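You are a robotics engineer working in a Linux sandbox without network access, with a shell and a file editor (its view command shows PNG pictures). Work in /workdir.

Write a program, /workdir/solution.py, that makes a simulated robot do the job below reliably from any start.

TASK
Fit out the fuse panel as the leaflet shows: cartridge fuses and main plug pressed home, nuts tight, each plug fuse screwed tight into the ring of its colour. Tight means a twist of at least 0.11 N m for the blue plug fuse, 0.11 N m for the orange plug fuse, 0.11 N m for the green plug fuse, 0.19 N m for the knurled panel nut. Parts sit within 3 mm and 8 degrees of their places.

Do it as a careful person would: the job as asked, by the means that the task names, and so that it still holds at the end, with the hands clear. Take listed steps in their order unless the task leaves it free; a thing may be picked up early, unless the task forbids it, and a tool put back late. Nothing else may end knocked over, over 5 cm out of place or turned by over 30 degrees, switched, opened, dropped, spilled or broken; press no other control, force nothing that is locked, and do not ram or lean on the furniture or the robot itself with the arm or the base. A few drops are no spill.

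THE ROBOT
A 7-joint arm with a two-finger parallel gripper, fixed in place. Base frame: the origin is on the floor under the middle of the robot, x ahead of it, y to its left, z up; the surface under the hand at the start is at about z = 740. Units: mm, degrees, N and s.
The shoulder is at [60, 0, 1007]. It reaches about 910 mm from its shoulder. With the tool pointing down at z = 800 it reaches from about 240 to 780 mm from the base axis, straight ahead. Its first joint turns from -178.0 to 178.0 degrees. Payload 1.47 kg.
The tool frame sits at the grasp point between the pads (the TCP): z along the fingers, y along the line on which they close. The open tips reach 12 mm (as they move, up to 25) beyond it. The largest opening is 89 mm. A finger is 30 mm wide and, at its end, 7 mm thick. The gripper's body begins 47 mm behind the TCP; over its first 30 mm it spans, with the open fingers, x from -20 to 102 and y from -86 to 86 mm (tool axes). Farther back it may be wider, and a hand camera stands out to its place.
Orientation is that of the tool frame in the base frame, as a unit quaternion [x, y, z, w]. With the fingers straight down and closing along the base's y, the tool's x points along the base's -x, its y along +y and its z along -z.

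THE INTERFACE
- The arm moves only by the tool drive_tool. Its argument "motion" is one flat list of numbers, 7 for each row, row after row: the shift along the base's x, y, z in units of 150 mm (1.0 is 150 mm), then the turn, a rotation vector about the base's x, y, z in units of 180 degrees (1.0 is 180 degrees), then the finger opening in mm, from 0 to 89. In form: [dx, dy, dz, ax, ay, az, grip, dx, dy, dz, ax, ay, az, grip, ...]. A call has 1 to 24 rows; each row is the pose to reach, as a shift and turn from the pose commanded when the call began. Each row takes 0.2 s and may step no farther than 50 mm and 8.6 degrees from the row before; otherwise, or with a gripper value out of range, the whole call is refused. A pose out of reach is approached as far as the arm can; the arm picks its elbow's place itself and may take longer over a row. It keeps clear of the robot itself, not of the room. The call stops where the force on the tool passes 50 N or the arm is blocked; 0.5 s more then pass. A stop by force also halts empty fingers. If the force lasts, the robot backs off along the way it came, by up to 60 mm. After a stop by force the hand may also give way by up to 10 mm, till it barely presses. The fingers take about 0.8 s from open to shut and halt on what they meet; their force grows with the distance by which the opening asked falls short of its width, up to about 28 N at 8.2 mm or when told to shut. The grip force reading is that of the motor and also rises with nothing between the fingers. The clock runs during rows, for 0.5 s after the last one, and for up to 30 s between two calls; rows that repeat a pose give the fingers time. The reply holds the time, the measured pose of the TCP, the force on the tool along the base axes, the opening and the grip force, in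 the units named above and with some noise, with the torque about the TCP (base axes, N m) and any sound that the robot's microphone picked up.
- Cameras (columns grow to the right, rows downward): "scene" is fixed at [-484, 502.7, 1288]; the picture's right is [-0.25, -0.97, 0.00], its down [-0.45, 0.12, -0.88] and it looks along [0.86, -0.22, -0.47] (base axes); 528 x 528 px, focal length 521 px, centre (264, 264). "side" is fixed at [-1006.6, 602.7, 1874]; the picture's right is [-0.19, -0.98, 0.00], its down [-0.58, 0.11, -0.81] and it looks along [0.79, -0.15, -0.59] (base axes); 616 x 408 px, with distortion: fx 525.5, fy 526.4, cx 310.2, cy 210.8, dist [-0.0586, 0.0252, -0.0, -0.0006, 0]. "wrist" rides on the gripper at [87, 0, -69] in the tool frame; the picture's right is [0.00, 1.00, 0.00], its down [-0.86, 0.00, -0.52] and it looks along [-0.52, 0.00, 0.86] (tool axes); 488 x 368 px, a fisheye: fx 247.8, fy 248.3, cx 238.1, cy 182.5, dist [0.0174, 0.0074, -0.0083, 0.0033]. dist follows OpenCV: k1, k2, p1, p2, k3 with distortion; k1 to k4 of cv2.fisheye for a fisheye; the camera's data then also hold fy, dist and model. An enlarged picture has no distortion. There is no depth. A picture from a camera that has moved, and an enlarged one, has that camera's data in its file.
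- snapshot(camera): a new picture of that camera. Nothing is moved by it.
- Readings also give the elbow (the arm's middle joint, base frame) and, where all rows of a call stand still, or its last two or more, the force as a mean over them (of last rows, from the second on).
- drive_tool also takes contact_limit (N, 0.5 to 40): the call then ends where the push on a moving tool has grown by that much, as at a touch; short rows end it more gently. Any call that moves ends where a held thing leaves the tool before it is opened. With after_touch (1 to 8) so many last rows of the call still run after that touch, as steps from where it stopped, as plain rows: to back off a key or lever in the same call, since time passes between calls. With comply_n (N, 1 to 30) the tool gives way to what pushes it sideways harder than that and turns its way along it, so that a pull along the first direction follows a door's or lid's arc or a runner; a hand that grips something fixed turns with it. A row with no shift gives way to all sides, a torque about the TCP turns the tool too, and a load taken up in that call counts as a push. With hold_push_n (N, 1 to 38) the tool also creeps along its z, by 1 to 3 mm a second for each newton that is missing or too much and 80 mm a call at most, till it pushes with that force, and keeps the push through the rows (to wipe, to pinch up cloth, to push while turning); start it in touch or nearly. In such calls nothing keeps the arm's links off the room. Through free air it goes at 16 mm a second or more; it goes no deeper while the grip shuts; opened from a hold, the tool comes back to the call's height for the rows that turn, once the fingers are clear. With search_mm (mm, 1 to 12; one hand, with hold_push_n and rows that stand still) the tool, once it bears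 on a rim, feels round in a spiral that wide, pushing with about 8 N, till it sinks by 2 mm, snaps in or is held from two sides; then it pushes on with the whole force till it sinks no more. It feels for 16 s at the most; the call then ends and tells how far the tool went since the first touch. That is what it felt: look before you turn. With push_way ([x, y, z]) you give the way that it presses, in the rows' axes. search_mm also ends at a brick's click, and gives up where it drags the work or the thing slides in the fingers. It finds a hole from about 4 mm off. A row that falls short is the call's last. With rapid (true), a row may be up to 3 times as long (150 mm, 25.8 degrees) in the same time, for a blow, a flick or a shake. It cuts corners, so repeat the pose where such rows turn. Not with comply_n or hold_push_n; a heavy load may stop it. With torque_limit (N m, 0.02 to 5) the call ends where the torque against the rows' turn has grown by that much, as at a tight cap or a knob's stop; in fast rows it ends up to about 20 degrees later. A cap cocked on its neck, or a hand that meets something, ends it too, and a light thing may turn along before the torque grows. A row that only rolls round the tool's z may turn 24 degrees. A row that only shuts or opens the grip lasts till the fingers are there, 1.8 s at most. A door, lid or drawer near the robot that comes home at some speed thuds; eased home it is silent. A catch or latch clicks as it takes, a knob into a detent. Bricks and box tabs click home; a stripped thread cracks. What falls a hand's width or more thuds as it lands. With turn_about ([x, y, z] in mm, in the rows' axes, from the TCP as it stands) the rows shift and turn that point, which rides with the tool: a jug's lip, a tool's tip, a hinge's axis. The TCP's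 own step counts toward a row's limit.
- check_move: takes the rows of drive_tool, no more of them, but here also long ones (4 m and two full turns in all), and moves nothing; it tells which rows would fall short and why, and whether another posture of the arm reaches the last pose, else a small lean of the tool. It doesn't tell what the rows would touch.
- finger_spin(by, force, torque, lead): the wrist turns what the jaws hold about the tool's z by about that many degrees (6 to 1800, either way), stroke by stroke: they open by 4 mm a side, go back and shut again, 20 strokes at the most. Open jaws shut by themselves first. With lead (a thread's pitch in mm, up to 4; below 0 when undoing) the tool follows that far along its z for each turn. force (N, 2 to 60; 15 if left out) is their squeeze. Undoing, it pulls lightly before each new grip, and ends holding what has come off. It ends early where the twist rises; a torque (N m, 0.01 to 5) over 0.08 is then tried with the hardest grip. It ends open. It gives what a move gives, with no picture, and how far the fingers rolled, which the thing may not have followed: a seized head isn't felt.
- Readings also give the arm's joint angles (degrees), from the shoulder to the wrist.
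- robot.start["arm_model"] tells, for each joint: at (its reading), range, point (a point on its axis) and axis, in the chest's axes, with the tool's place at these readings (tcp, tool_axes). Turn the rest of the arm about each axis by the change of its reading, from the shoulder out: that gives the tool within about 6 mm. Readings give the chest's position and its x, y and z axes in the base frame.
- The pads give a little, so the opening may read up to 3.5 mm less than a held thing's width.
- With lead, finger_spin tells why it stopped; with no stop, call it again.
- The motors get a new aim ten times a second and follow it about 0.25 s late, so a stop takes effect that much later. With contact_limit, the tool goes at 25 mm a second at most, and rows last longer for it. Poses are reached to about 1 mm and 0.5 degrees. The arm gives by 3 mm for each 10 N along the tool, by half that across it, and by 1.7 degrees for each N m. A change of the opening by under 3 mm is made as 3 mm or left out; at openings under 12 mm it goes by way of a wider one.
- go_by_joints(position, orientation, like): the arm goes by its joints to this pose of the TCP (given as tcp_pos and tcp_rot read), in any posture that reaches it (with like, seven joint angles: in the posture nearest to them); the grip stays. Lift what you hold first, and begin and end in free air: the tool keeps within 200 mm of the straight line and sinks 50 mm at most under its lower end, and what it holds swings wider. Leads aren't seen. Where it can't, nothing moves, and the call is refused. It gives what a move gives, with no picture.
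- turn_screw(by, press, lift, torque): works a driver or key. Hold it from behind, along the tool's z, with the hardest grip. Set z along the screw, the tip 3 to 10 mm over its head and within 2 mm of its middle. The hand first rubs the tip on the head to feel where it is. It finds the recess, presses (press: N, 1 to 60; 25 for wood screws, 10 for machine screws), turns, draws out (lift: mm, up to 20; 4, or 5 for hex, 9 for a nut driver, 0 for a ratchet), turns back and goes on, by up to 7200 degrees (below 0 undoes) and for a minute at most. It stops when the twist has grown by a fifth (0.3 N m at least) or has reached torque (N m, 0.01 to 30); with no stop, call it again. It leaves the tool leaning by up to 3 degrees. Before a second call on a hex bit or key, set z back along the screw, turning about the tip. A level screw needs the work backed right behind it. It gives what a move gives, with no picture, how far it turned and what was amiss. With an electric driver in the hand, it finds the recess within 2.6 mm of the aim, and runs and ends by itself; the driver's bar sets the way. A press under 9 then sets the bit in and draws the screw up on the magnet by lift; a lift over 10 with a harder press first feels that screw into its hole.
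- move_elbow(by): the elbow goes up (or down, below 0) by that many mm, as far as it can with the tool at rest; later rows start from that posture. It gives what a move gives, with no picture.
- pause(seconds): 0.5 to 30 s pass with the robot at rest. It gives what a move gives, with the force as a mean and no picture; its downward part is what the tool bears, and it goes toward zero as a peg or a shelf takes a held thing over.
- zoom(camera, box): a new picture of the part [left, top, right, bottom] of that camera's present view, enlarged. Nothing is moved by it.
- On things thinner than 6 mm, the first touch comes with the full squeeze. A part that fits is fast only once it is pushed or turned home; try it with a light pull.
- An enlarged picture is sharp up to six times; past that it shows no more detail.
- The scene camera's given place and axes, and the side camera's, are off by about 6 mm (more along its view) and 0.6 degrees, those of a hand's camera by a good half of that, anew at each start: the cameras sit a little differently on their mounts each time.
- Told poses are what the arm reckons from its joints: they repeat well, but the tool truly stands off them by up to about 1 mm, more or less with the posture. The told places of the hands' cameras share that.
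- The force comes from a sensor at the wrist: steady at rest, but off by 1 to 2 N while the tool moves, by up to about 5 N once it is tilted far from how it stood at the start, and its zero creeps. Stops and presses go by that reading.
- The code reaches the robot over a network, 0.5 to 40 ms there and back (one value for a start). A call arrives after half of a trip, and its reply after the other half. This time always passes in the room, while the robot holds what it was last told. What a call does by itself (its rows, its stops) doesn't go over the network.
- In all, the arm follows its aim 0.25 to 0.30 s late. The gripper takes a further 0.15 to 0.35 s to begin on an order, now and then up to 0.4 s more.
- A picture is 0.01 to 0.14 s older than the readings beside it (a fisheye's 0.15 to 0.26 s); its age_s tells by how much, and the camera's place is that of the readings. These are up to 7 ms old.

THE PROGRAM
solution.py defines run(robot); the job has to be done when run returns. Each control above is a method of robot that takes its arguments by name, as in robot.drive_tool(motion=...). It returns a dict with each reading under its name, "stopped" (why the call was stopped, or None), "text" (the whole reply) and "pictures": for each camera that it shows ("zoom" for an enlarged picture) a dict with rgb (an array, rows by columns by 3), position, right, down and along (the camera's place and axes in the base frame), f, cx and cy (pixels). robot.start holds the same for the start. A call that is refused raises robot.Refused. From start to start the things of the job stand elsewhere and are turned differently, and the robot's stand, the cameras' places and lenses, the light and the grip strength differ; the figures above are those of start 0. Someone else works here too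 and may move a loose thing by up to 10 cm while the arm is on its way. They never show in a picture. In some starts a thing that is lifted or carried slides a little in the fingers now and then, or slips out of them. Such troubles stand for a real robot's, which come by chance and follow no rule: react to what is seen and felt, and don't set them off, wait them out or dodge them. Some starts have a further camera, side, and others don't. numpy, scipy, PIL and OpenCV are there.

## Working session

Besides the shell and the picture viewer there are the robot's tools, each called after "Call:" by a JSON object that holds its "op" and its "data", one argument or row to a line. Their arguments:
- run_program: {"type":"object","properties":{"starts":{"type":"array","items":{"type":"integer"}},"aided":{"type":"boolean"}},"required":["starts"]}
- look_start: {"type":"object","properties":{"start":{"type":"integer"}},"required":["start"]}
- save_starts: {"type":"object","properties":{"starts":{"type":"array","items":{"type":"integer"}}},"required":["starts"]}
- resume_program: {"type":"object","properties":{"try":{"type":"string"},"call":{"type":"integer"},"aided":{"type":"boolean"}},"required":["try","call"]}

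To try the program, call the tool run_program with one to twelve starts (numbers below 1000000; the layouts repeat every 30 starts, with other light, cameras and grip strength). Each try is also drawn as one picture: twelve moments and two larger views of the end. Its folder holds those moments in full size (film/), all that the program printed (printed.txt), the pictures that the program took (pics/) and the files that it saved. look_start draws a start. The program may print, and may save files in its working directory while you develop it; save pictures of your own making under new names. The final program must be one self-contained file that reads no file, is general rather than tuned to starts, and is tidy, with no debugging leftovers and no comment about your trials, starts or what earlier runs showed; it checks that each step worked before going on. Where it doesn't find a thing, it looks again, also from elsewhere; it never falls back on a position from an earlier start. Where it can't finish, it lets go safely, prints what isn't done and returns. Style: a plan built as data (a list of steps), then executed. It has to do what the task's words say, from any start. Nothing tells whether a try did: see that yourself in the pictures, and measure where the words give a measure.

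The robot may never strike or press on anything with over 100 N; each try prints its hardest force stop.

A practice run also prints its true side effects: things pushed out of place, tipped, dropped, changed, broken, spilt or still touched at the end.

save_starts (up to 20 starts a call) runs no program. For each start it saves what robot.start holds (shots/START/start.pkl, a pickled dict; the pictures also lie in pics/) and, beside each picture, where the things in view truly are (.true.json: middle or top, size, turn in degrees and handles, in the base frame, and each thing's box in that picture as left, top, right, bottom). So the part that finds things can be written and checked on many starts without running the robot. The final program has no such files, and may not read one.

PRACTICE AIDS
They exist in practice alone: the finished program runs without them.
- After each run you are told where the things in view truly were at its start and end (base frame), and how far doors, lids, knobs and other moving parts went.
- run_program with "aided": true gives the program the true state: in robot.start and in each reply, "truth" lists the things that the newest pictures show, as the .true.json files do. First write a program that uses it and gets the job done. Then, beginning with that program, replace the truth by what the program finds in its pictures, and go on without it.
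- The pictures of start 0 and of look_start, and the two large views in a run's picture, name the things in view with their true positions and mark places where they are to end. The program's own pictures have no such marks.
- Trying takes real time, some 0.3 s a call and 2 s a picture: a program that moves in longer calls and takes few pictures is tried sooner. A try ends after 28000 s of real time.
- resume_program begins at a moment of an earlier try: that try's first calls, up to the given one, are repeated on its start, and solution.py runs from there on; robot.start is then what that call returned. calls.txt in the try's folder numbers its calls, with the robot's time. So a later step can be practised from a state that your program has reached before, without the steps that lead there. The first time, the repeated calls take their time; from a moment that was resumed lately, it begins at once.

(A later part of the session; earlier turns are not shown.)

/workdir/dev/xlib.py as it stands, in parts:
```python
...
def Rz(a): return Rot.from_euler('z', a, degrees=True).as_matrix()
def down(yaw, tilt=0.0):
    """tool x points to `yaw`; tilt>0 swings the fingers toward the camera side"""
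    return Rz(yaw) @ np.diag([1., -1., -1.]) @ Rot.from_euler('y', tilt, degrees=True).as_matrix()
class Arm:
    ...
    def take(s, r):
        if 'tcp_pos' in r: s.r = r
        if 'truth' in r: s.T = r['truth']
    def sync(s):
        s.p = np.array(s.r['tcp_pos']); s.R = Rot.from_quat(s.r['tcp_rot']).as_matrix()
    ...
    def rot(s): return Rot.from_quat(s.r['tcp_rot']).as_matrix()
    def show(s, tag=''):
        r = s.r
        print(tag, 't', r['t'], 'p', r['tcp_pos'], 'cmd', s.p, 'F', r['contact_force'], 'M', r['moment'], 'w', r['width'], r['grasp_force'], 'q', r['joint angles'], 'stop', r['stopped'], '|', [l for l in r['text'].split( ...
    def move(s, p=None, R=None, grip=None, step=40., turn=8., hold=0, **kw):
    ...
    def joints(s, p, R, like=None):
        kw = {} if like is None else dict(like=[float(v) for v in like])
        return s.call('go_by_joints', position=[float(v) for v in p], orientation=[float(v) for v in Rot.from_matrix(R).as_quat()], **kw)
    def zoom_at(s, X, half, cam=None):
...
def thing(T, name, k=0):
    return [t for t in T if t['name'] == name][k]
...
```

View /workdir/pics/t.png

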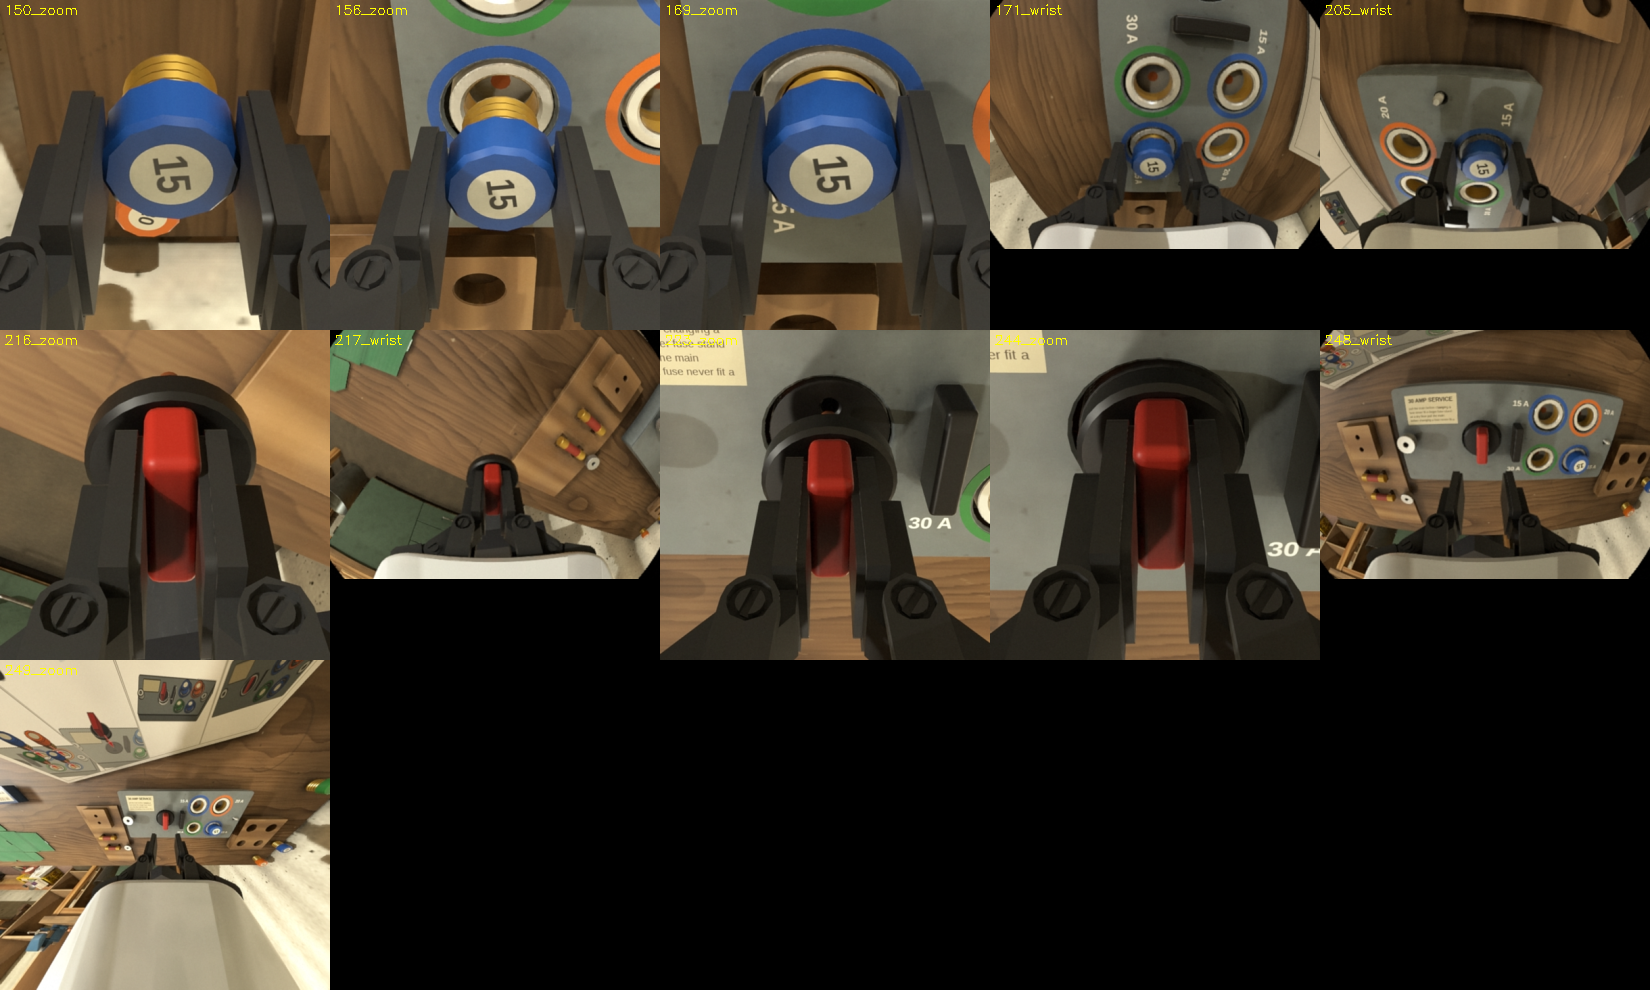

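```bash
cd /workdir
cat > dev/e6.py <<'EOF'
def yaw(a): return np.degrees(np.arctan2(a.rot[1, 0], a.rot[0, 0]))
def run(robot):
    t0 = time.time()
    a = Arm(robot); T = robot.start['truth']; out = []; seen = {}
    C = thing(T, 'panel cover'); py = (round(C['yaw'] / 45) * 45 + 135) % 180 - 135; RP = Rz(py)
    O = np.array(C['centre']) + RP @ [-10, 175, 0]; O[2] = 740
    W = lambda x, y, z: O + RP @ [x, y, z]
    def note(r):
        for t in r.get('truth', []): seen[(t['name'], tuple(t['centre']))] = t
    note(robot.start)
    a.move(a.p + RP @ [-90, -20, 0], grip=50); a.show('retreat')
    y0 = 180 if a.r['joint angles'][6] < 0 else -180; p0 = a.p.copy(); S = W(-50, -200, 310)
    for k in (1, 2, 3): a.move(p0 + (S - p0) * k / 3, down(y0 + (py + 90 - y0) * k / 3))
    a.show('safe'); print(a.r['elbow'])
    h = np.degrees(np.arctan2(S[1], S[0] - 60))
    a.joints(S, down(py + 90), [h, 0, 0, 110, 0, 80, h - py - 90]); a.show('posture'); print(a.r['elbow'])
    for x in (-300, -50, 200):
        R = down(py + 90, 31); a.move(W(x, -20, 380) - R @ [87, 0, -69], R, grip=89, hold=1); a.show('survey')
        r = robot.snapshot(camera='wrist'); note(r); out.append(('survey', a.r, r['pictures']['wrist']))
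    P = [t for t in seen.values() if t['name'] == 'fuse panel']
    if P: O = np.array(P[0]['centre']); O[2] = 740
    def view(tag, X, yw, tilt, dist, half):
        R = down(yw, tilt); p = np.array(X) - dist * (R @ [-0.518, 0, 0.856]) - R @ [87, 0, -69]
        q = (p - O) @ RP; p = W(min(q[0], 290), min(q[1], 40), max(q[2], 130))
        a.move(p, R, hold=1)
        if 'out of reach' in a.r['text']: a.sync()
        a.show(tag); out.append((tag, a.r, a.zoom_at(X, half)))
    view('calib', W(0, 0, 30), py + 90, 31, 260, 140)
    view('calib', W(-10, 0, 30), py, 0, 240, 120)
    view('calib', W(-10, 0, 30), py + 90, 0, 240, 130)
    view('calib', W(-10, 0, 30), py + 180, 0, 240, 120)
    L = [t for t in seen.values() if t['name'] in ('cartridge fuse', 'knurled panel nut', 'main plug', 'panel cover') or 'plug fuse' in t['name']]
    L.sort(key=lambda t: (np.array(t['centre']) - O) @ RP[:, 0])
    for t in L:
        view(t['name'], t['centre'], py + 180, 0, 240, 140 if 'cover' in t['name'] else 45); out[-1] += (t,)
    pickle.dump(dict(views=out, truth=list(seen.values()), start=robot.start), open('data.pkl', 'wb'))
    print('time', t0, time.time() - t0)
EOF
cat dev/xlib.py dev/e6.py > solution.py
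```

```text
(no output)
```

Call:
{"op": "run_program", "data": {
  "starts": [1,4,6,7],
  "aided": true
}}

```text
start 1: the program ran to its end; ended at 46 s after 39 calls; force stops 0; side effects: none; picture: runs/009_start1/film.png
truly, at the start (base frame, mm): panel cover middle [493.0, 34.0, 751.0], turned -87.0 degrees; cartridge fuse middle [563.0, 277.0, 761.0], turned -93.0 degrees; cartridge fuse middle [610.0, 275.0, 761.0], turned -93.0 degrees; knurled panel nut middle [836.0, 224.0, 747.0], turned 72.0 degrees; knurled panel nut middle [558.0, 398.0, 747.0], turned -56.0 degrees; blue plug fuse middle [577.0, -333.0, 758.0], turned 58.0 degrees; orange plug fuse middle [660.0, -345.0, 758.0], turned 3.0 degrees; green plug fuse middle [737.0, -201.0, 758.0], turned 107.0 degrees; blue plug fuse middle [480.0, -262.0, 758.0], turned -34.0 degrees; main plug middle [766.0, 329.0, 762.0], turned 35.0 degrees; drilled fuse block middle [600.0, -230.0, 751.0], turned -90.0 degrees; fuse panel middle [675.0, 20.0, 763.0], turned -90.0 degrees
truly, at the end (base frame, mm): panel cover middle [493.0, 34.0, 751.0], turned -87.0 degrees; cartridge fuse middle [563.0, 277.0, 761.0], turned -93.0 degrees; cartridge fuse middle [610.0, 275.0, 761.0], turned -93.0 degrees; knurled panel nut middle [836.0, 224.0, 747.0], turned 72.0 degrees; knurled panel nut middle [558.0, 398.0, 747.0], turned -56.0 degrees; blue plug fuse middle [577.0, -333.0, 758.0], turned 58.0 degrees; orange plug fuse middle [660.0, -345.0, 758.0], turned 3.0 degrees; green plug fuse middle [737.0, -201.0, 758.0], turned 107.0 degrees; blue plug fuse middle [480.0, -262.0, 758.0], turned -34.0 degrees; main plug middle [766.0, 329.0, 762.0], turned 35.0 degrees; drilled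 fuse block middle [600.0, -230.0, 751.0], turned -90.0 degrees; fuse panel middle [675.0, 20.0, 763.0], turned -90.0 degrees; fuse panel leaflet middle [929.0, -60.0, 873.0], turned -77.0 degrees
truly, parts that move: green mailer right inner wall turns from 90 (shut) to 0 (open) degrees: -0 at the start, -0 to -0 on the way, -0 at the end; green mailer right wall top turns from 90 (shut) to 0 (open) degrees: -0 at the start, -0 to -0 on the way, -0 at the end; green mailer right outer wall turns from 90 (shut) to 0 (open) degrees: -0 at the start, -0 to -0 on the way, -0 at the end; green mailer right back ear turns from 90 (shut) to 0 (open) degrees: 0 at the start, 0 to 0 on the way, 0 at the end; green mailer right front ear turns from 90 (shut) to 0 (open) degrees: -0 at the start, -0 to -0 on the way, -0 at the end
 p [609.2, 311.7, 897.1] cmd [610.   312.32 897.44] F [-0.3, 0.3, 0.2] M [-0.04, -0.04, -0.01] w 88.8 0.1 q [22.4, 35.6, 9.9, 79.2, -6.2, 65.8, -57.0] stop None | ["joints allow a turn about the tool's z of: [250.0, -130.0]"]
zoom [193. 136. 286. 229.] 5.13 times; it has an f, cx and cy of its own 1270.7 236.3 243.8 (488, 488, 3)
knurled panel nut t 36.0 p [714.3, 261.6, 882.8] cmd [715.   261.32 883.44] F [-0.3, -0.6, 0.2] M [0.09, -0.02, 0.0] w 88.8 0.1 q [18.8, 59.4, 7.9, 40.6, -6.9, 80.4, -66.1] stop None | ["joints allow a turn about the tool's z of: [250.0, -110.0]"]
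zoom [313. 142. 396. 225.] 4.59 times; it has an f, cx and cy of its own 1136.4 -354.1 238.5 (488, 488, 3)
panel cover t 38.5 p [491.9, 71.0, 887.7] cmd [493.    71.32 887.44] F [-0.1, 0.0, 0.1] M [0.01, -0.01, -0.01] w 88.8 0.1 q [1.9, -0.1, 7.5, 131.0, 0.0, 49.1, -80.7] stop None | ["joints allow a turn about the tool's z of: [250.0, -90.0]"]
zoom [ 95.  38. 384. 327.] 1.31 times; it has an f, cx and cy of its own 325.8 240.7 243.8 (488, 488, 3)
green plug fuse t 41.2 p [714.5, -164.3, 894.5] cmd [ 715.   -163.68  894.44] F [0.0, 0.2, 0.3] M [-0.04, 0.01, -0.01] w 88.8 0.1 q [-13.9, 46.6, -0.3, 60.9, 0.2, 72.6, -104.3] stop None | ["joints allow a turn about the tool's z of: [300.0, -80.0]"]
zoom [215. 136. 307. 228.] 5.13 times; it has an f, cx and cy of its own 1270.7 120.6 246.7 (488, 488, 3)
blue plug fuse t 43.5 p [479.4, -224.7, 893.8] cmd [ 480.   -224.68  894.44] F [0.1, 0.1, -0.2] M [-0.01, 0.01, 0.0] w 88.8 0.0 q [-24.3, 6.1, -3.9, 122.3, 0.5, 51.6, -118.6] stop None | ["joints allow a turn about the tool's z of: [290.0, -50.0]"]
zoom [192. 136. 285. 229.] 5.13 times; it has an f, cx and cy of its own 1270.7 241.5 243.8 (488, 488, 3)
blue plug fuse t 44.9 p [576.5, -269.7, 894.2] cmd [ 577.   -270.    894.44] F [0.0, -0.1, 0.0] M [0.01, 0.01, 0.0] w 88.8 0.1 q [-24.7, 25.4, -3.4, 95.4, 1.6, 59.3, -118.7] stop None | ["joints allow a turn about the tool's z of: [320.0, -60.0]"]
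zoom [195. 160. 283. 248.] 5.37 times; it has an f, cx and cy of its own 1331.4 238.6 123.3 (488, 488, 3)
orange plug fuse t 46.4 p [659.2, -269.6, 893.7] cmd [ 660.   -270.    894.44] F [-0.2, 0.1, -0.1] M [-0.01, -0.02, -0.01] w 88.8 0.1 q [-22.8, 41.6, -2.2, 69.4, 1.5, 69.1, -115.1] stop None | ["joints allow a turn about the tool's z of: [310.0, -70.0]"]
zoom [196. 171. 282. 257.] 5.46 times; it has an f, cx and cy of its own 1352.3 238.9 64.6 (488, 488, 3)
time 1798232279.7587423 50.69319534301758

start 4: the program ran to its end; ended at 51 s after 39 calls; force stops 0; side effects: none; picture: runs/009_start4/film.png
truly, at the start (base frame, mm): panel cover middle [368.0, 256.0, 751.0], turned -45.0 degrees; cartridge fuse middle [242.0, 467.0, 761.0], turned -41.0 degrees; cartridge fuse middle [273.0, 503.0, 761.0], turned -41.0 degrees; knurled panel nut middle [70.0, 532.0, 747.0], turned -42.0 degrees; knurled panel nut middle [198.0, 621.0, 747.0], turned -99.0 degrees; blue plug fuse middle [499.0, 90.0, 758.0], turned -87.0 degrees; orange plug fuse middle [727.0, 106.0, 758.0], turned 19.0 degrees; green plug fuse middle [562.0, 43.0, 758.0], turned -175.0 degrees; blue plug fuse middle [752.0, 213.0, 758.0], turned 71.0 degrees; main plug middle [332.0, 671.0, 762.0], turned -139.0 degrees; drilled fuse block middle [622.0, 156.0, 751.0], turned -45.0 degrees
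truly, at the end (base frame, mm): panel cover middle [368.0, 256.0, 751.0], turned -45.0 degrees; cartridge fuse middle [242.0, 467.0, 761.0], turned -41.0 degrees; cartridge fuse middle [273.0, 503.0, 761.0], turned -41.0 degrees; knurled panel nut middle [70.0, 532.0, 747.0], turned -42.0 degrees; knurled panel nut middle [198.0, 621.0, 747.0], turned -99.0 degrees; blue plug fuse middle [499.0, 90.0, 758.0], turned -87.0 degrees; orange plug fuse middle [727.0, 106.0, 758.0], turned 19.0 degrees; green plug fuse middle [562.0, 43.0, 758.0], turned -175.0 degrees; blue plug fuse middle [752.0, 213.0, 758.0], turned 71.0 degrees; main plug middle [332.0, 671.0, 762.0], turned -139.0 degrees; drilled fuse block middle [622.0, 156.0, 751.0], turned -45.0 degrees; fuse panel middle [499.0, 385.0, 763.0], turned -45.0 degrees; fuse panel leaflet middle [641.0, 563.0, 873.0], turned -59.0 degrees
truly, parts that move: green mailer right inner wall turns from 90 (shut) to 0 (open) degrees: -0 at the start, -0 to -0 on the way, -0 at the end; green mailer right wall top turns from 90 (shut) to 0 (open) degrees: -0 at the start, -0 to -0 on the way, -0 at the end; green mailer right outer wall turns from 90 (shut) to 0 (open) degrees: -0 at the start, -0 to -0 on the way, -0 at the end; green mailer right back ear turns from 90 (shut) to 0 (open) degrees: 0 at the start, 0 to 0 on the way, 0 at the end; green mailer right front ear turns from 90 (shut) to 0 (open) degrees: -0 at the start, -0 to -0 on the way, -0 at the end; green mailer right lid wing turns from 90 (shut) to 0 (open) degrees: 0 at the start, 0 to 0 on the way, 0 at the end
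, 3)
cartridge fuse t 40.4 p [246.4, 529.4, 897.7] cmd [246.61 529.39 897.44] F [0.0, 0.3, 0.1] M [-0.03, 0.01, 0.0] w 88.8 0.0 q [51.8, 22.4, 21.6, 101.1, -9.3, 58.3, -58.1] stop None | ["joints allow a turn about the tool's z of: [250.0, -140.0]"]
zoom [192. 136. 285. 229.] 5.13 times; it has an f, cx and cy of its own 1270.7 241.5 243.8 (488, 488, 3)
cartridge fuse t 41.6 p [215.5, 492.9, 897.4] cmd [215.61 493.39 897.44] F [0.0, 0.1, 0.0] M [0.0, 0.0, 0.0] w 88.8 0.1 q [50.7, 14.2, 23.3, 112.4, -6.6, 54.8, -57.7] stop None | ["joints allow a turn about the tool's z of: [240.0, -120.0]"]
zoom [192. 136. 285. 229.] 5.13 times; it has an f, cx and cy of its own 1270.7 241.5 243.8 (488, 488, 3)
panel cover t 43.9 p [341.3, 281.4, 887.4] cmd [341.61 282.39 887.44] F [-0.1, 0.3, 0.1] M [-0.04, -0.01, -0.01] w 88.8 0.1 q [33.6, -7.4, 11.2, 138.9, 2.1, 48.4, -91.5] stop None | ["joints allow a turn about the tool's z of: [270.0, -80.0]"]
zoom [ 95.  38. 384. 327.] 1.31 times; it has an f, cx and cy of its own 325.8 240.7 243.8 (488, 488, 3)
blue plug fuse t 46.0 p [472.6, 116.1, 894.2] cmd [472.61 116.39 894.44] F [-0.2, 0.2, 0.0] M [-0.03, -0.02, 0.0] w 88.8 0.1 q [20.3, -2.3, -4.6, 132.2, -0.2, 50.2, -119.0] stop None | ["joints allow a turn about the tool's z of: [290.0, -50.0]"]
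zoom [192. 136. 285. 229.] 5.13 times; it has an f, cx and cy of its own 1270.7 241.5 243.8 (488, 488, 3)
green plug fuse t 47.2 p [535.5, 69.0, 894.6] cmd [535.61  69.39 894.44] F [0.2, 0.2, 0.2] M [-0.03, 0.03, 0.0] w 88.8 0.1 q [16.0, 7.1, -8.0, 121.0, 1.3, 52.2, -127.5] stop None | ["joints allow a turn about the tool's z of: [300.0, -50.0]"]
zoom [192. 136. 285. 229.] 5.13 times; it has an f, cx and cy of its own 1270.7 241.5 243.8 (488, 488, 3)
blue plug fuse t 49.3 p [713.5, 227.2, 893.5] cmd [713.4  227.17 894.44] F [-0.2, 0.0, -0.4] M [-0.01, -0.02, -0.01] w 88.8 0.1 q [21.3, 53.1, -4.7, 49.7, 3.9, 77.5, -117.2] stop None | ["joints allow a turn about the tool's z of: [300.0, -60.0]"]
zoom [210. 137. 303. 230.] 5.09 times; it has an f, cx and cy of its own 1260.5 145.4 238.3 (488, 488, 3)
orange plug fuse t 50.7 p [678.3, 154.0, 894.1] cmd [678.56 154.44 894.44] F [0.1, 0.3, 0.0] M [-0.05, 0.02, 0.0] w 88.8 0.0 q [17.6, 36.8, -5.1, 77.4, 3.4, 66.0, -122.8] stop None | ["joints allow a turn about the tool's z of: [320.0, -60.0]"]
zoom [195. 165. 282. 252.] 5.42 times; it has an f, cx and cy of its own 1342.8 241.4 96.7 (488, 488, 3)
time 1798232278.827717 54.07397532463074

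start 6: the program ran to its end; ended at 45 s after 39 calls; force stops 0; side effects: none; picture: runs/009_start6/film.png
truly, at the start (base frame, mm): panel cover middle [419.0, 154.0, 751.0], turned 129.0 degrees; cartridge fuse middle [284.0, 383.0, 761.0], turned -45.0 degrees; cartridge fuse middle [317.0, 416.0, 761.0], turned -45.0 degrees; knurled panel nut middle [229.0, 453.0, 747.0], turned 155.0 degrees; knurled panel nut middle [436.0, 553.0, 747.0], turned 28.0 degrees; blue plug fuse middle [632.0, -97.0, 758.0], turned -2.0 degrees; orange plug fuse middle [763.0, -5.0, 758.0], turned -81.0 degrees; green plug fuse middle [705.0, 163.0, 758.0], turned 40.0 degrees; blue plug fuse middle [529.0, -47.0, 758.0], turned 145.0 degrees; main plug middle [464.0, 508.0, 758.0], turned 71.0 degrees; drilled fuse block middle [658.0, 49.0, 751.0], turned -45.0 degrees; fuse panel middle [534.0, 279.0, 763.0], turned -45.0 degrees
truly, at the end (base frame, mm): panel cover middle [419.0, 154.0, 751.0], turned 129.0 degrees; cartridge fuse middle [284.0, 383.0, 761.0], turned -45.0 degrees; cartridge fuse middle [317.0, 416.0, 761.0], turned -45.0 degrees; knurled panel nut middle [229.0, 453.0, 747.0], turned 155.0 degrees; knurled panel nut middle [436.0, 553.0, 747.0], turned 28.0 degrees; blue plug fuse middle [632.0, -97.0, 758.0], turned -2.0 degrees; orange plug fuse middle [763.0, -5.0, 758.0], turned -81.0 degrees; green plug fuse middle [705.0, 163.0, 758.0], turned 40.0 degrees; blue plug fuse middle [529.0, -47.0, 758.0], turned 145.0 degrees; main plug middle [464.0, 508.0, 758.0], turned 71.0 degrees; drilled fuse block middle [658.0, 49.0, 751.0], turned -45.0 degrees; fuse panel middle [534.0, 279.0, 763.0], turned -45.0 degrees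; fuse panel leaflet middle [721.0, 437.0, 873.0], turned -33.0 degrees
truly, parts that move: green mailer right inner wall turns from 90 (shut) to 0 (open) degrees: -0 at the start, -0 to -0 on the way, -0 at the end; green mailer right lid wing turns from 90 (shut) to 0 (open) degrees: 0 at the start, 0 to 0 on the way, 0 at the end; green mailer right wall top turns from 90 (shut) to 0 (open) degrees: -0 at the start, -0 to -0 on the way, -0 at the end; green mailer right outer wall turns from 90 (shut) to 0 (open) degrees: -0 at the start, -0 to -0 on the way, -0 at the end; green mailer right back ear turns from 90 (shut) to 0 (open) degrees: 0 at the start, 0 to 0 on the way, 0 at the end
3)
cartridge fuse t 33.3 p [257.5, 409.2, 897.7] cmd [257.61 409.39 897.44] F [-0.3, -0.1, 0.4] M [0.01, -0.03, 0.01] w 88.8 0.1 q [36.9, 2.3, 27.6, 126.6, -1.5, 51.4, -69.4] stop None | ["joints allow a turn about the tool's z of: [240.0, -100.0]"]
zoom [192. 136. 285. 228.] 5.13 times; it has an f, cx and cy of its own 1270.7 241.5 246.7 (488, 488, 3)
main plug t 35.1 p [386.1, 483.3, 894.4] cmd [386.4  483.17 894.44] F [0.0, -0.1, -0.1] M [0.01, 0.0, -0.01] w 88.8 0.2 q [36.9, 27.1, 23.0, 95.1, -12.0, 60.2, -71.2] stop None | ["joints allow a turn about the tool's z of: [260.0, -130.0]"]
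zoom [266. 138. 355. 227.] 4.92 times; it has an f, cx and cy of its own 1218.4 -137.8 243.8 (488, 488, 3)
panel cover t 37.5 p [391.8, 180.3, 887.9] cmd [392.61 180.39 887.44] F [0.0, -0.3, 0.0] M [0.05, 0.0, -0.01] w 88.8 0.1 q [15.4, -11.6, 13.0, 143.0, 3.5, 48.3, -108.9] stop None | ["joints allow a turn about the tool's z of: [310.0, -70.0]"]
zoom [ 94.  39. 383. 327.] 1.32 times; it has an f, cx and cy of its own 326.0 243.0 242.7 (488, 488, 3)
green plug fuse t 39.9 p [678.3, 189.5, 894.3] cmd [678.61 189.39 894.44] F [-0.1, 0.1, -0.3] M [-0.02, -0.02, 0.0] w 88.8 0.0 q [13.0, 39.0, 5.9, 73.9, -4.0, 67.3, -115.7] stop None | ["joints allow a turn about the tool's z of: [310.0, -70.0]"]
zoom [192. 137. 285. 230.] 5.13 times; it has an f, cx and cy of its own 1270.7 241.5 238.2 (488, 488, 3)
blue plug fuse t 42.1 p [501.8, -20.8, 894.9] cmd [502.61 -20.61 894.44] F [0.0, -0.2, -0.1] M [0.02, 0.02, 0.01] w 88.8 0.1 q [-3.7, 0.0, 0.9, 129.5, 0.1, 50.4, -137.6] stop None | ["joints allow a turn about the tool's z of: [310.0, -30.0]"]
zoom [192. 136. 285. 229.] 5.13 times; it has an f, cx and cy of its own 1270.7 241.5 243.8 (488, 488, 3)
blue plug fuse t 43.6 p [599.8, -65.2, 893.9] cmd [600.06 -65.06 894.44] F [0.0, -0.1, -0.2] M [0.0, 0.01, 0.01] w 88.8 0.1 q [-6.3, 18.1, -0.7, 106.1, 0.4, 55.8, -142.0] stop None | ["joints allow a turn about the tool's z of: [350.0, -40.0]"]
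zoom [193. 144. 284. 236.] 5.20 times; it has an f, cx and cy of its own 1287.9 241.4 203.0 (488, 488, 3)
orange plug fuse t 45.2 p [711.7, 46.8, 894.2] cmd [711.56  46.44 894.44] F [-0.1, 0.0, -0.2] M [0.0, -0.03, -0.01] w 88.8 0.0 q [2.4, 40.8, 2.5, 70.8, -1.8, 68.7, -129.7] stop None | ["joints allow a turn about the tool's z of: [330.0, -50.0]"]
zoom [195. 169. 281. 255.] 5.47 times; it has an f, cx and cy of its own 1354.3 244.1 75.9 (488, 488, 3)
time 1798232278.8301773 50.25620913505554

start 7: the program ran to its end; ended at 45 s after 39 calls; force stops 0; side effects: none; picture: runs/009_start7/film.png
truly, at the start (base frame, mm): panel cover middle [498.0, 222.0, 751.0], turned -42.0 degrees; cartridge fuse middle [354.0, 453.0, 761.0], turned -45.0 degrees; cartridge fuse middle [388.0, 487.0, 761.0], turned -45.0 degrees; knurled panel nut middle [506.0, 552.0, 747.0], turned -5.0 degrees; knurled panel nut middle [447.0, 453.0, 751.0], turned -167.0 degrees; blue plug fuse middle [713.0, -10.0, 758.0], turned -146.0 degrees; orange plug fuse middle [823.0, 243.0, 758.0], turned -20.0 degrees; green plug fuse middle [786.0, 33.0, 755.0], turned 33.0 degrees; blue plug fuse middle [613.0, 26.0, 758.0], turned -131.0 degrees; main plug middle [291.0, 349.0, 762.0], turned -61.0 degrees
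truly, at the end (base frame, mm): panel cover middle [498.0, 222.0, 751.0], turned -42.0 degrees; cartridge fuse middle [354.0, 453.0, 761.0], turned -45.0 degrees; cartridge fuse middle [388.0, 487.0, 761.0], turned -45.0 degrees; knurled panel nut middle [506.0, 552.0, 747.0], turned -5.0 degrees; knurled panel nut middle [447.0, 453.0, 751.0], turned -167.0 degrees; blue plug fuse middle [713.0, -10.0, 758.0], turned -146.0 degrees; orange plug fuse middle [823.0, 243.0, 758.0], turned -20.0 degrees; green plug fuse middle [786.0, 33.0, 755.0], turned 33.0 degrees; blue plug fuse middle [613.0, 26.0, 758.0], turned -131.0 degrees; main plug middle [291.0, 349.0, 762.0], turned -61.0 degrees; drilled fuse block middle [728.0, 120.0, 751.0], turned -45.0 degrees; fuse panel middle [605.0, 350.0, 763.0], turned -45.0 degrees
truly, parts that move: green mailer right inner wall turns from 90 (shut) to 0 (open) degrees: -0 at the start, -0 to -0 on the way, -0 at the end; green mailer right wall top turns from 90 (shut) to 0 (open) degrees: -0 at the start, -0 to -0 on the way, -0 at the end; green mailer right outer wall turns from 90 (shut) to 0 (open) degrees: -0 at the start, -0 to -0 on the way, -0 at the end; green mailer right front ear turns from 90 (shut) to 0 (open) degrees: -0 at the start, -0 to -0 on the way, -0 at the end
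0] w 88.8 0.0 q [50.4, 49.0, 7.5, 58.9, -5.9, 72.3, -77.9] stop None | ["joints allow a turn about the tool's z of: [270.0, -110.0]"]
zoom [226. 137. 318. 229.] 5.08 times; it has an f, cx and cy of its own 1258.8 62.7 241.2 (488, 488, 3)
knurled panel nut t 35.8 p [420.0, 479.0, 887.0] cmd [420.61 479.39 887.44] F [-0.3, -0.1, -0.1] M [0.02, -0.03, 0.0] w 88.8 0.2 q [45.9, 29.1, 8.8, 91.3, -4.9, 59.9, -78.9] stop None | ["joints allow a turn about the tool's z of: [280.0, -120.0]"]
zoom [192. 137. 285. 230.] 5.13 times; it has an f, cx and cy of its own 1270.7 241.5 238.2 (488, 488, 3)
panel cover t 37.7 p [471.0, 247.9, 886.8] cmd [471.61 248.39 887.44] F [-0.1, 0.1, -0.5] M [-0.02, -0.01, 0.0] w 88.8 0.1 q [27.2, 7.4, 3.9, 122.0, -0.5, 50.5, -103.5] stop None | ["joints allow a turn about the tool's z of: [280.0, -70.0]"]
zoom [ 94.  39. 383. 328.] 1.31 times; it has an f, cx and cy of its own 325.3 243.0 241.6 (488, 488, 3)
orange plug fuse t 39.8 p [728.7, 242.5, 893.6] cmd [728.7 242.5 893.6] F [0.2, 0.0, 0.3] M [0.0, 0.03, -0.01] w 88.8 0.0 q [20.0, 66.7, -0.7, 25.2, 0.8, 87.9, -115.2] stop None | ['out of reach, approached as far as the arm can: row 7 (row 7: the arm is stretched; short by 4.0 mm and 0.0 degrees)', "joints allow a turn about the tool's z of: [290.0, -60.0]"]
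zoom [259. 164. 344. 249.] 5.18 times; it has an f, cx and cy of its own 1282.7 -108.7 107.9 (488, 488, 3)
blue plug fuse t 42.1 p [585.8, 52.2, 894.1] cmd [586.61  52.39 894.44] F [0.2, 0.4, -0.4] M [-0.06, 0.03, -0.01] w 88.8 0.0 q [10.5, 15.4, -5.3, 110.1, 1.9, 54.6, -130.6] stop None | ["joints allow a turn about the tool's z of: [340.0, -50.0]"]
zoom [192. 137. 285. 230.] 5.13 times; it has an f, cx and cy of its own 1270.7 241.5 238.2 (488, 488, 3)
blue plug fuse t 43.6 p [683.6, 19.2, 893.9] cmd [684.06  18.94 894.44] F [0.3, 0.4, -0.3] M [-0.05, 0.05, 0.0] w 88.8 0.1 q [5.6, 33.8, -5.2, 82.4, 3.3, 63.9, -135.1] stop None | ["joints allow a turn about the tool's z of: [340.0, -50.0]"]
zoom [192. 140. 284. 233.] 5.14 times; it has an f, cx and cy of its own 1274.1 244.4 222.4 (488, 488, 3)
green plug fuse t 45.1 p [741.1, 77.2, 891.2] cmd [742.06  76.94 891.44] F [0.1, 0.0, -0.1] M [0.0, 0.02, 0.0] w 88.8 0.0 q [8.3, 50.2, -3.6, 55.3, 2.9, 74.5, -129.7] stop None | ["joints allow a turn about the tool's z of: [320.0, -50.0]"]
zoom [194. 160. 282. 248.] 5.37 times; it has an f, cx and cy of its own 1329.6 244.5 123.5 (488, 488, 3)
time 1798232279.878284 52.678043603897095
```

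```bash
cd /workdir; ls runs; grep -h '^time' runs/009*/printed.txt runs/01*/printed.txt; grep -h -A1 -E '^(safe|posture|retreat)' runs/*_start4/printed.txt | cut -c1-260
```

```text
002_start0
003_start0
004_start0
005_start0
006_start0
007_start0
008_start0
009_start1
009_start4
009_start6
009_start7
time 1798232279.7587423 50.69319534301758
time 1798232278.827717 54.07397532463074
time 1798232278.8301773 50.25620913505554
time 1798232279.878284 52.678043603897095
retreat t 1.2 p [454.6, 12.6, 1008.7] cmd [ 454.92   12.7  1008.3 ] F [-0.1, -0.1, -0.2] M [0.02, -0.01, 0.0] w 49.9 0.0 q [-88.5, -58.1, 61.6, 122.2, 48.5, 93.3, 139.7] stop None | ["joints allow a turn about the tool's z of: [50.0, -350.0]"]
safe t 9.5 p [308.0, 281.0, 1049.9] cmd [ 307.9   280.75 1050.  ] F [0.0, -0.1, 0.0] M [0.01, 0.0, 0.0] w 49.9 0.0 q [-64.0, -85.1, 46.3, 115.8, 62.3, 125.6, -55.9] stop None | ["joints allow a turn about the tool's z of: [230.0, 0.0]"]
[-32.8, 276.2, 1067.8]
posture t 13.7 p [308.0, 280.8, 1050.0] cmd [ 308.   280.8 1050. ] F [-0.1, -0.1, 0.1] M [0.03, -0.02, 0.0] w 49.9 0.0 q [47.1, -20.2, 1.3, 123.4, 0.2, 76.9, 3.3] stop None | []
[23.9, -37.1, 1300.1]grep: runs/01*/printed.txt: No such file or directory
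```

```bash
cd /workdir
cat > dev/quiet.py <<'EOF'
import builtins
_log = open('log.txt', 'w')
def print(*a, **k): builtins.print(*a, **k, file=_log, flush=True)
EOF
cat > dev/e7.py <<'EOF'
def roll(a, deg, grip, rate=24, dz=0, **kw):
    n = int(np.ceil(abs(deg) / rate)); z = a.R[:, 2]; t = a.r['t']
    rows = [[0, 0, -dz * k / n / 150, *(z * deg * k / n / 180), grip] for k in range(1, n + 1)]
    a.take(a.robot.drive_tool(motion=[float(v) for r in rows for v in r], **kw)); a.grip = grip
    print('roll', deg, rate, dz, kw, 'took', a.r['t'] - t, a.r['joint angles'], a.r['stopped'])
    if a.r['stopped']: a.sync(); return False
    a.R = Rot.from_rotvec(z * deg, degrees=True).as_matrix() @ a.R; a.p = a.p - [0, 0, dz]; return True
_run = run
def run(robot):
    _run(robot)
    if abs(robot.start['tcp_pos'][0] - 29.6) > 1: return
    a = Arm(robot); a.take(robot.pause(seconds=.5)); a.sync(); a.move([250, 330, 950], down(135)); a.move([100, 400, 950], down(170))
    sc = robot.start['pictures']['scene']; out = []
    for yw, g in ((170, 89), (170, 45), (170, 10), (80, 45), (-10, 45)):
        a.move(R=down(yw), grip=g, hold=5)
        v = np.array([sc['right'], sc['down'], sc['along']]) @ (a.pos + [0, 0, 150] - sc['position']); u = v[:2] / v[2] * sc['f'] + 264; h = 200 / v[2] * sc['f']
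        out.append((a.r, robot.zoom(camera='scene', box=[int(max(0, u[0] - h)), int(max(0, u[1] - h)), int(u[0] + h), int(u[1] + h)])['pictures']['zoom']))
    pickle.dump(out, open('hand.pkl', 'wb'))
    a.move([400, 400, 950], down(45)); a.move(R=down(135))
    for kw in (dict(), dict(torque_limit=.12), dict(rate=12, torque_limit=.12), dict(rate=8.5, torque_limit=.12), dict(rate=8.5), dict(rapid=True, dz=2), dict(rapid=True, dz=2, torque_limit=.12), dict(rate=18, dz=1.8, torque_limit=.12), dict(rate=18, dz=1.8)):
        try:
            roll(a, 180, 45, **kw); roll(a, -180, 45)
        except robot.Refused as e: print(kw, e)
EOF
cat dev/quiet.py dev/xlib.py dev/e6.py dev/e7.py > solution.py
```

```text
(no output)
```

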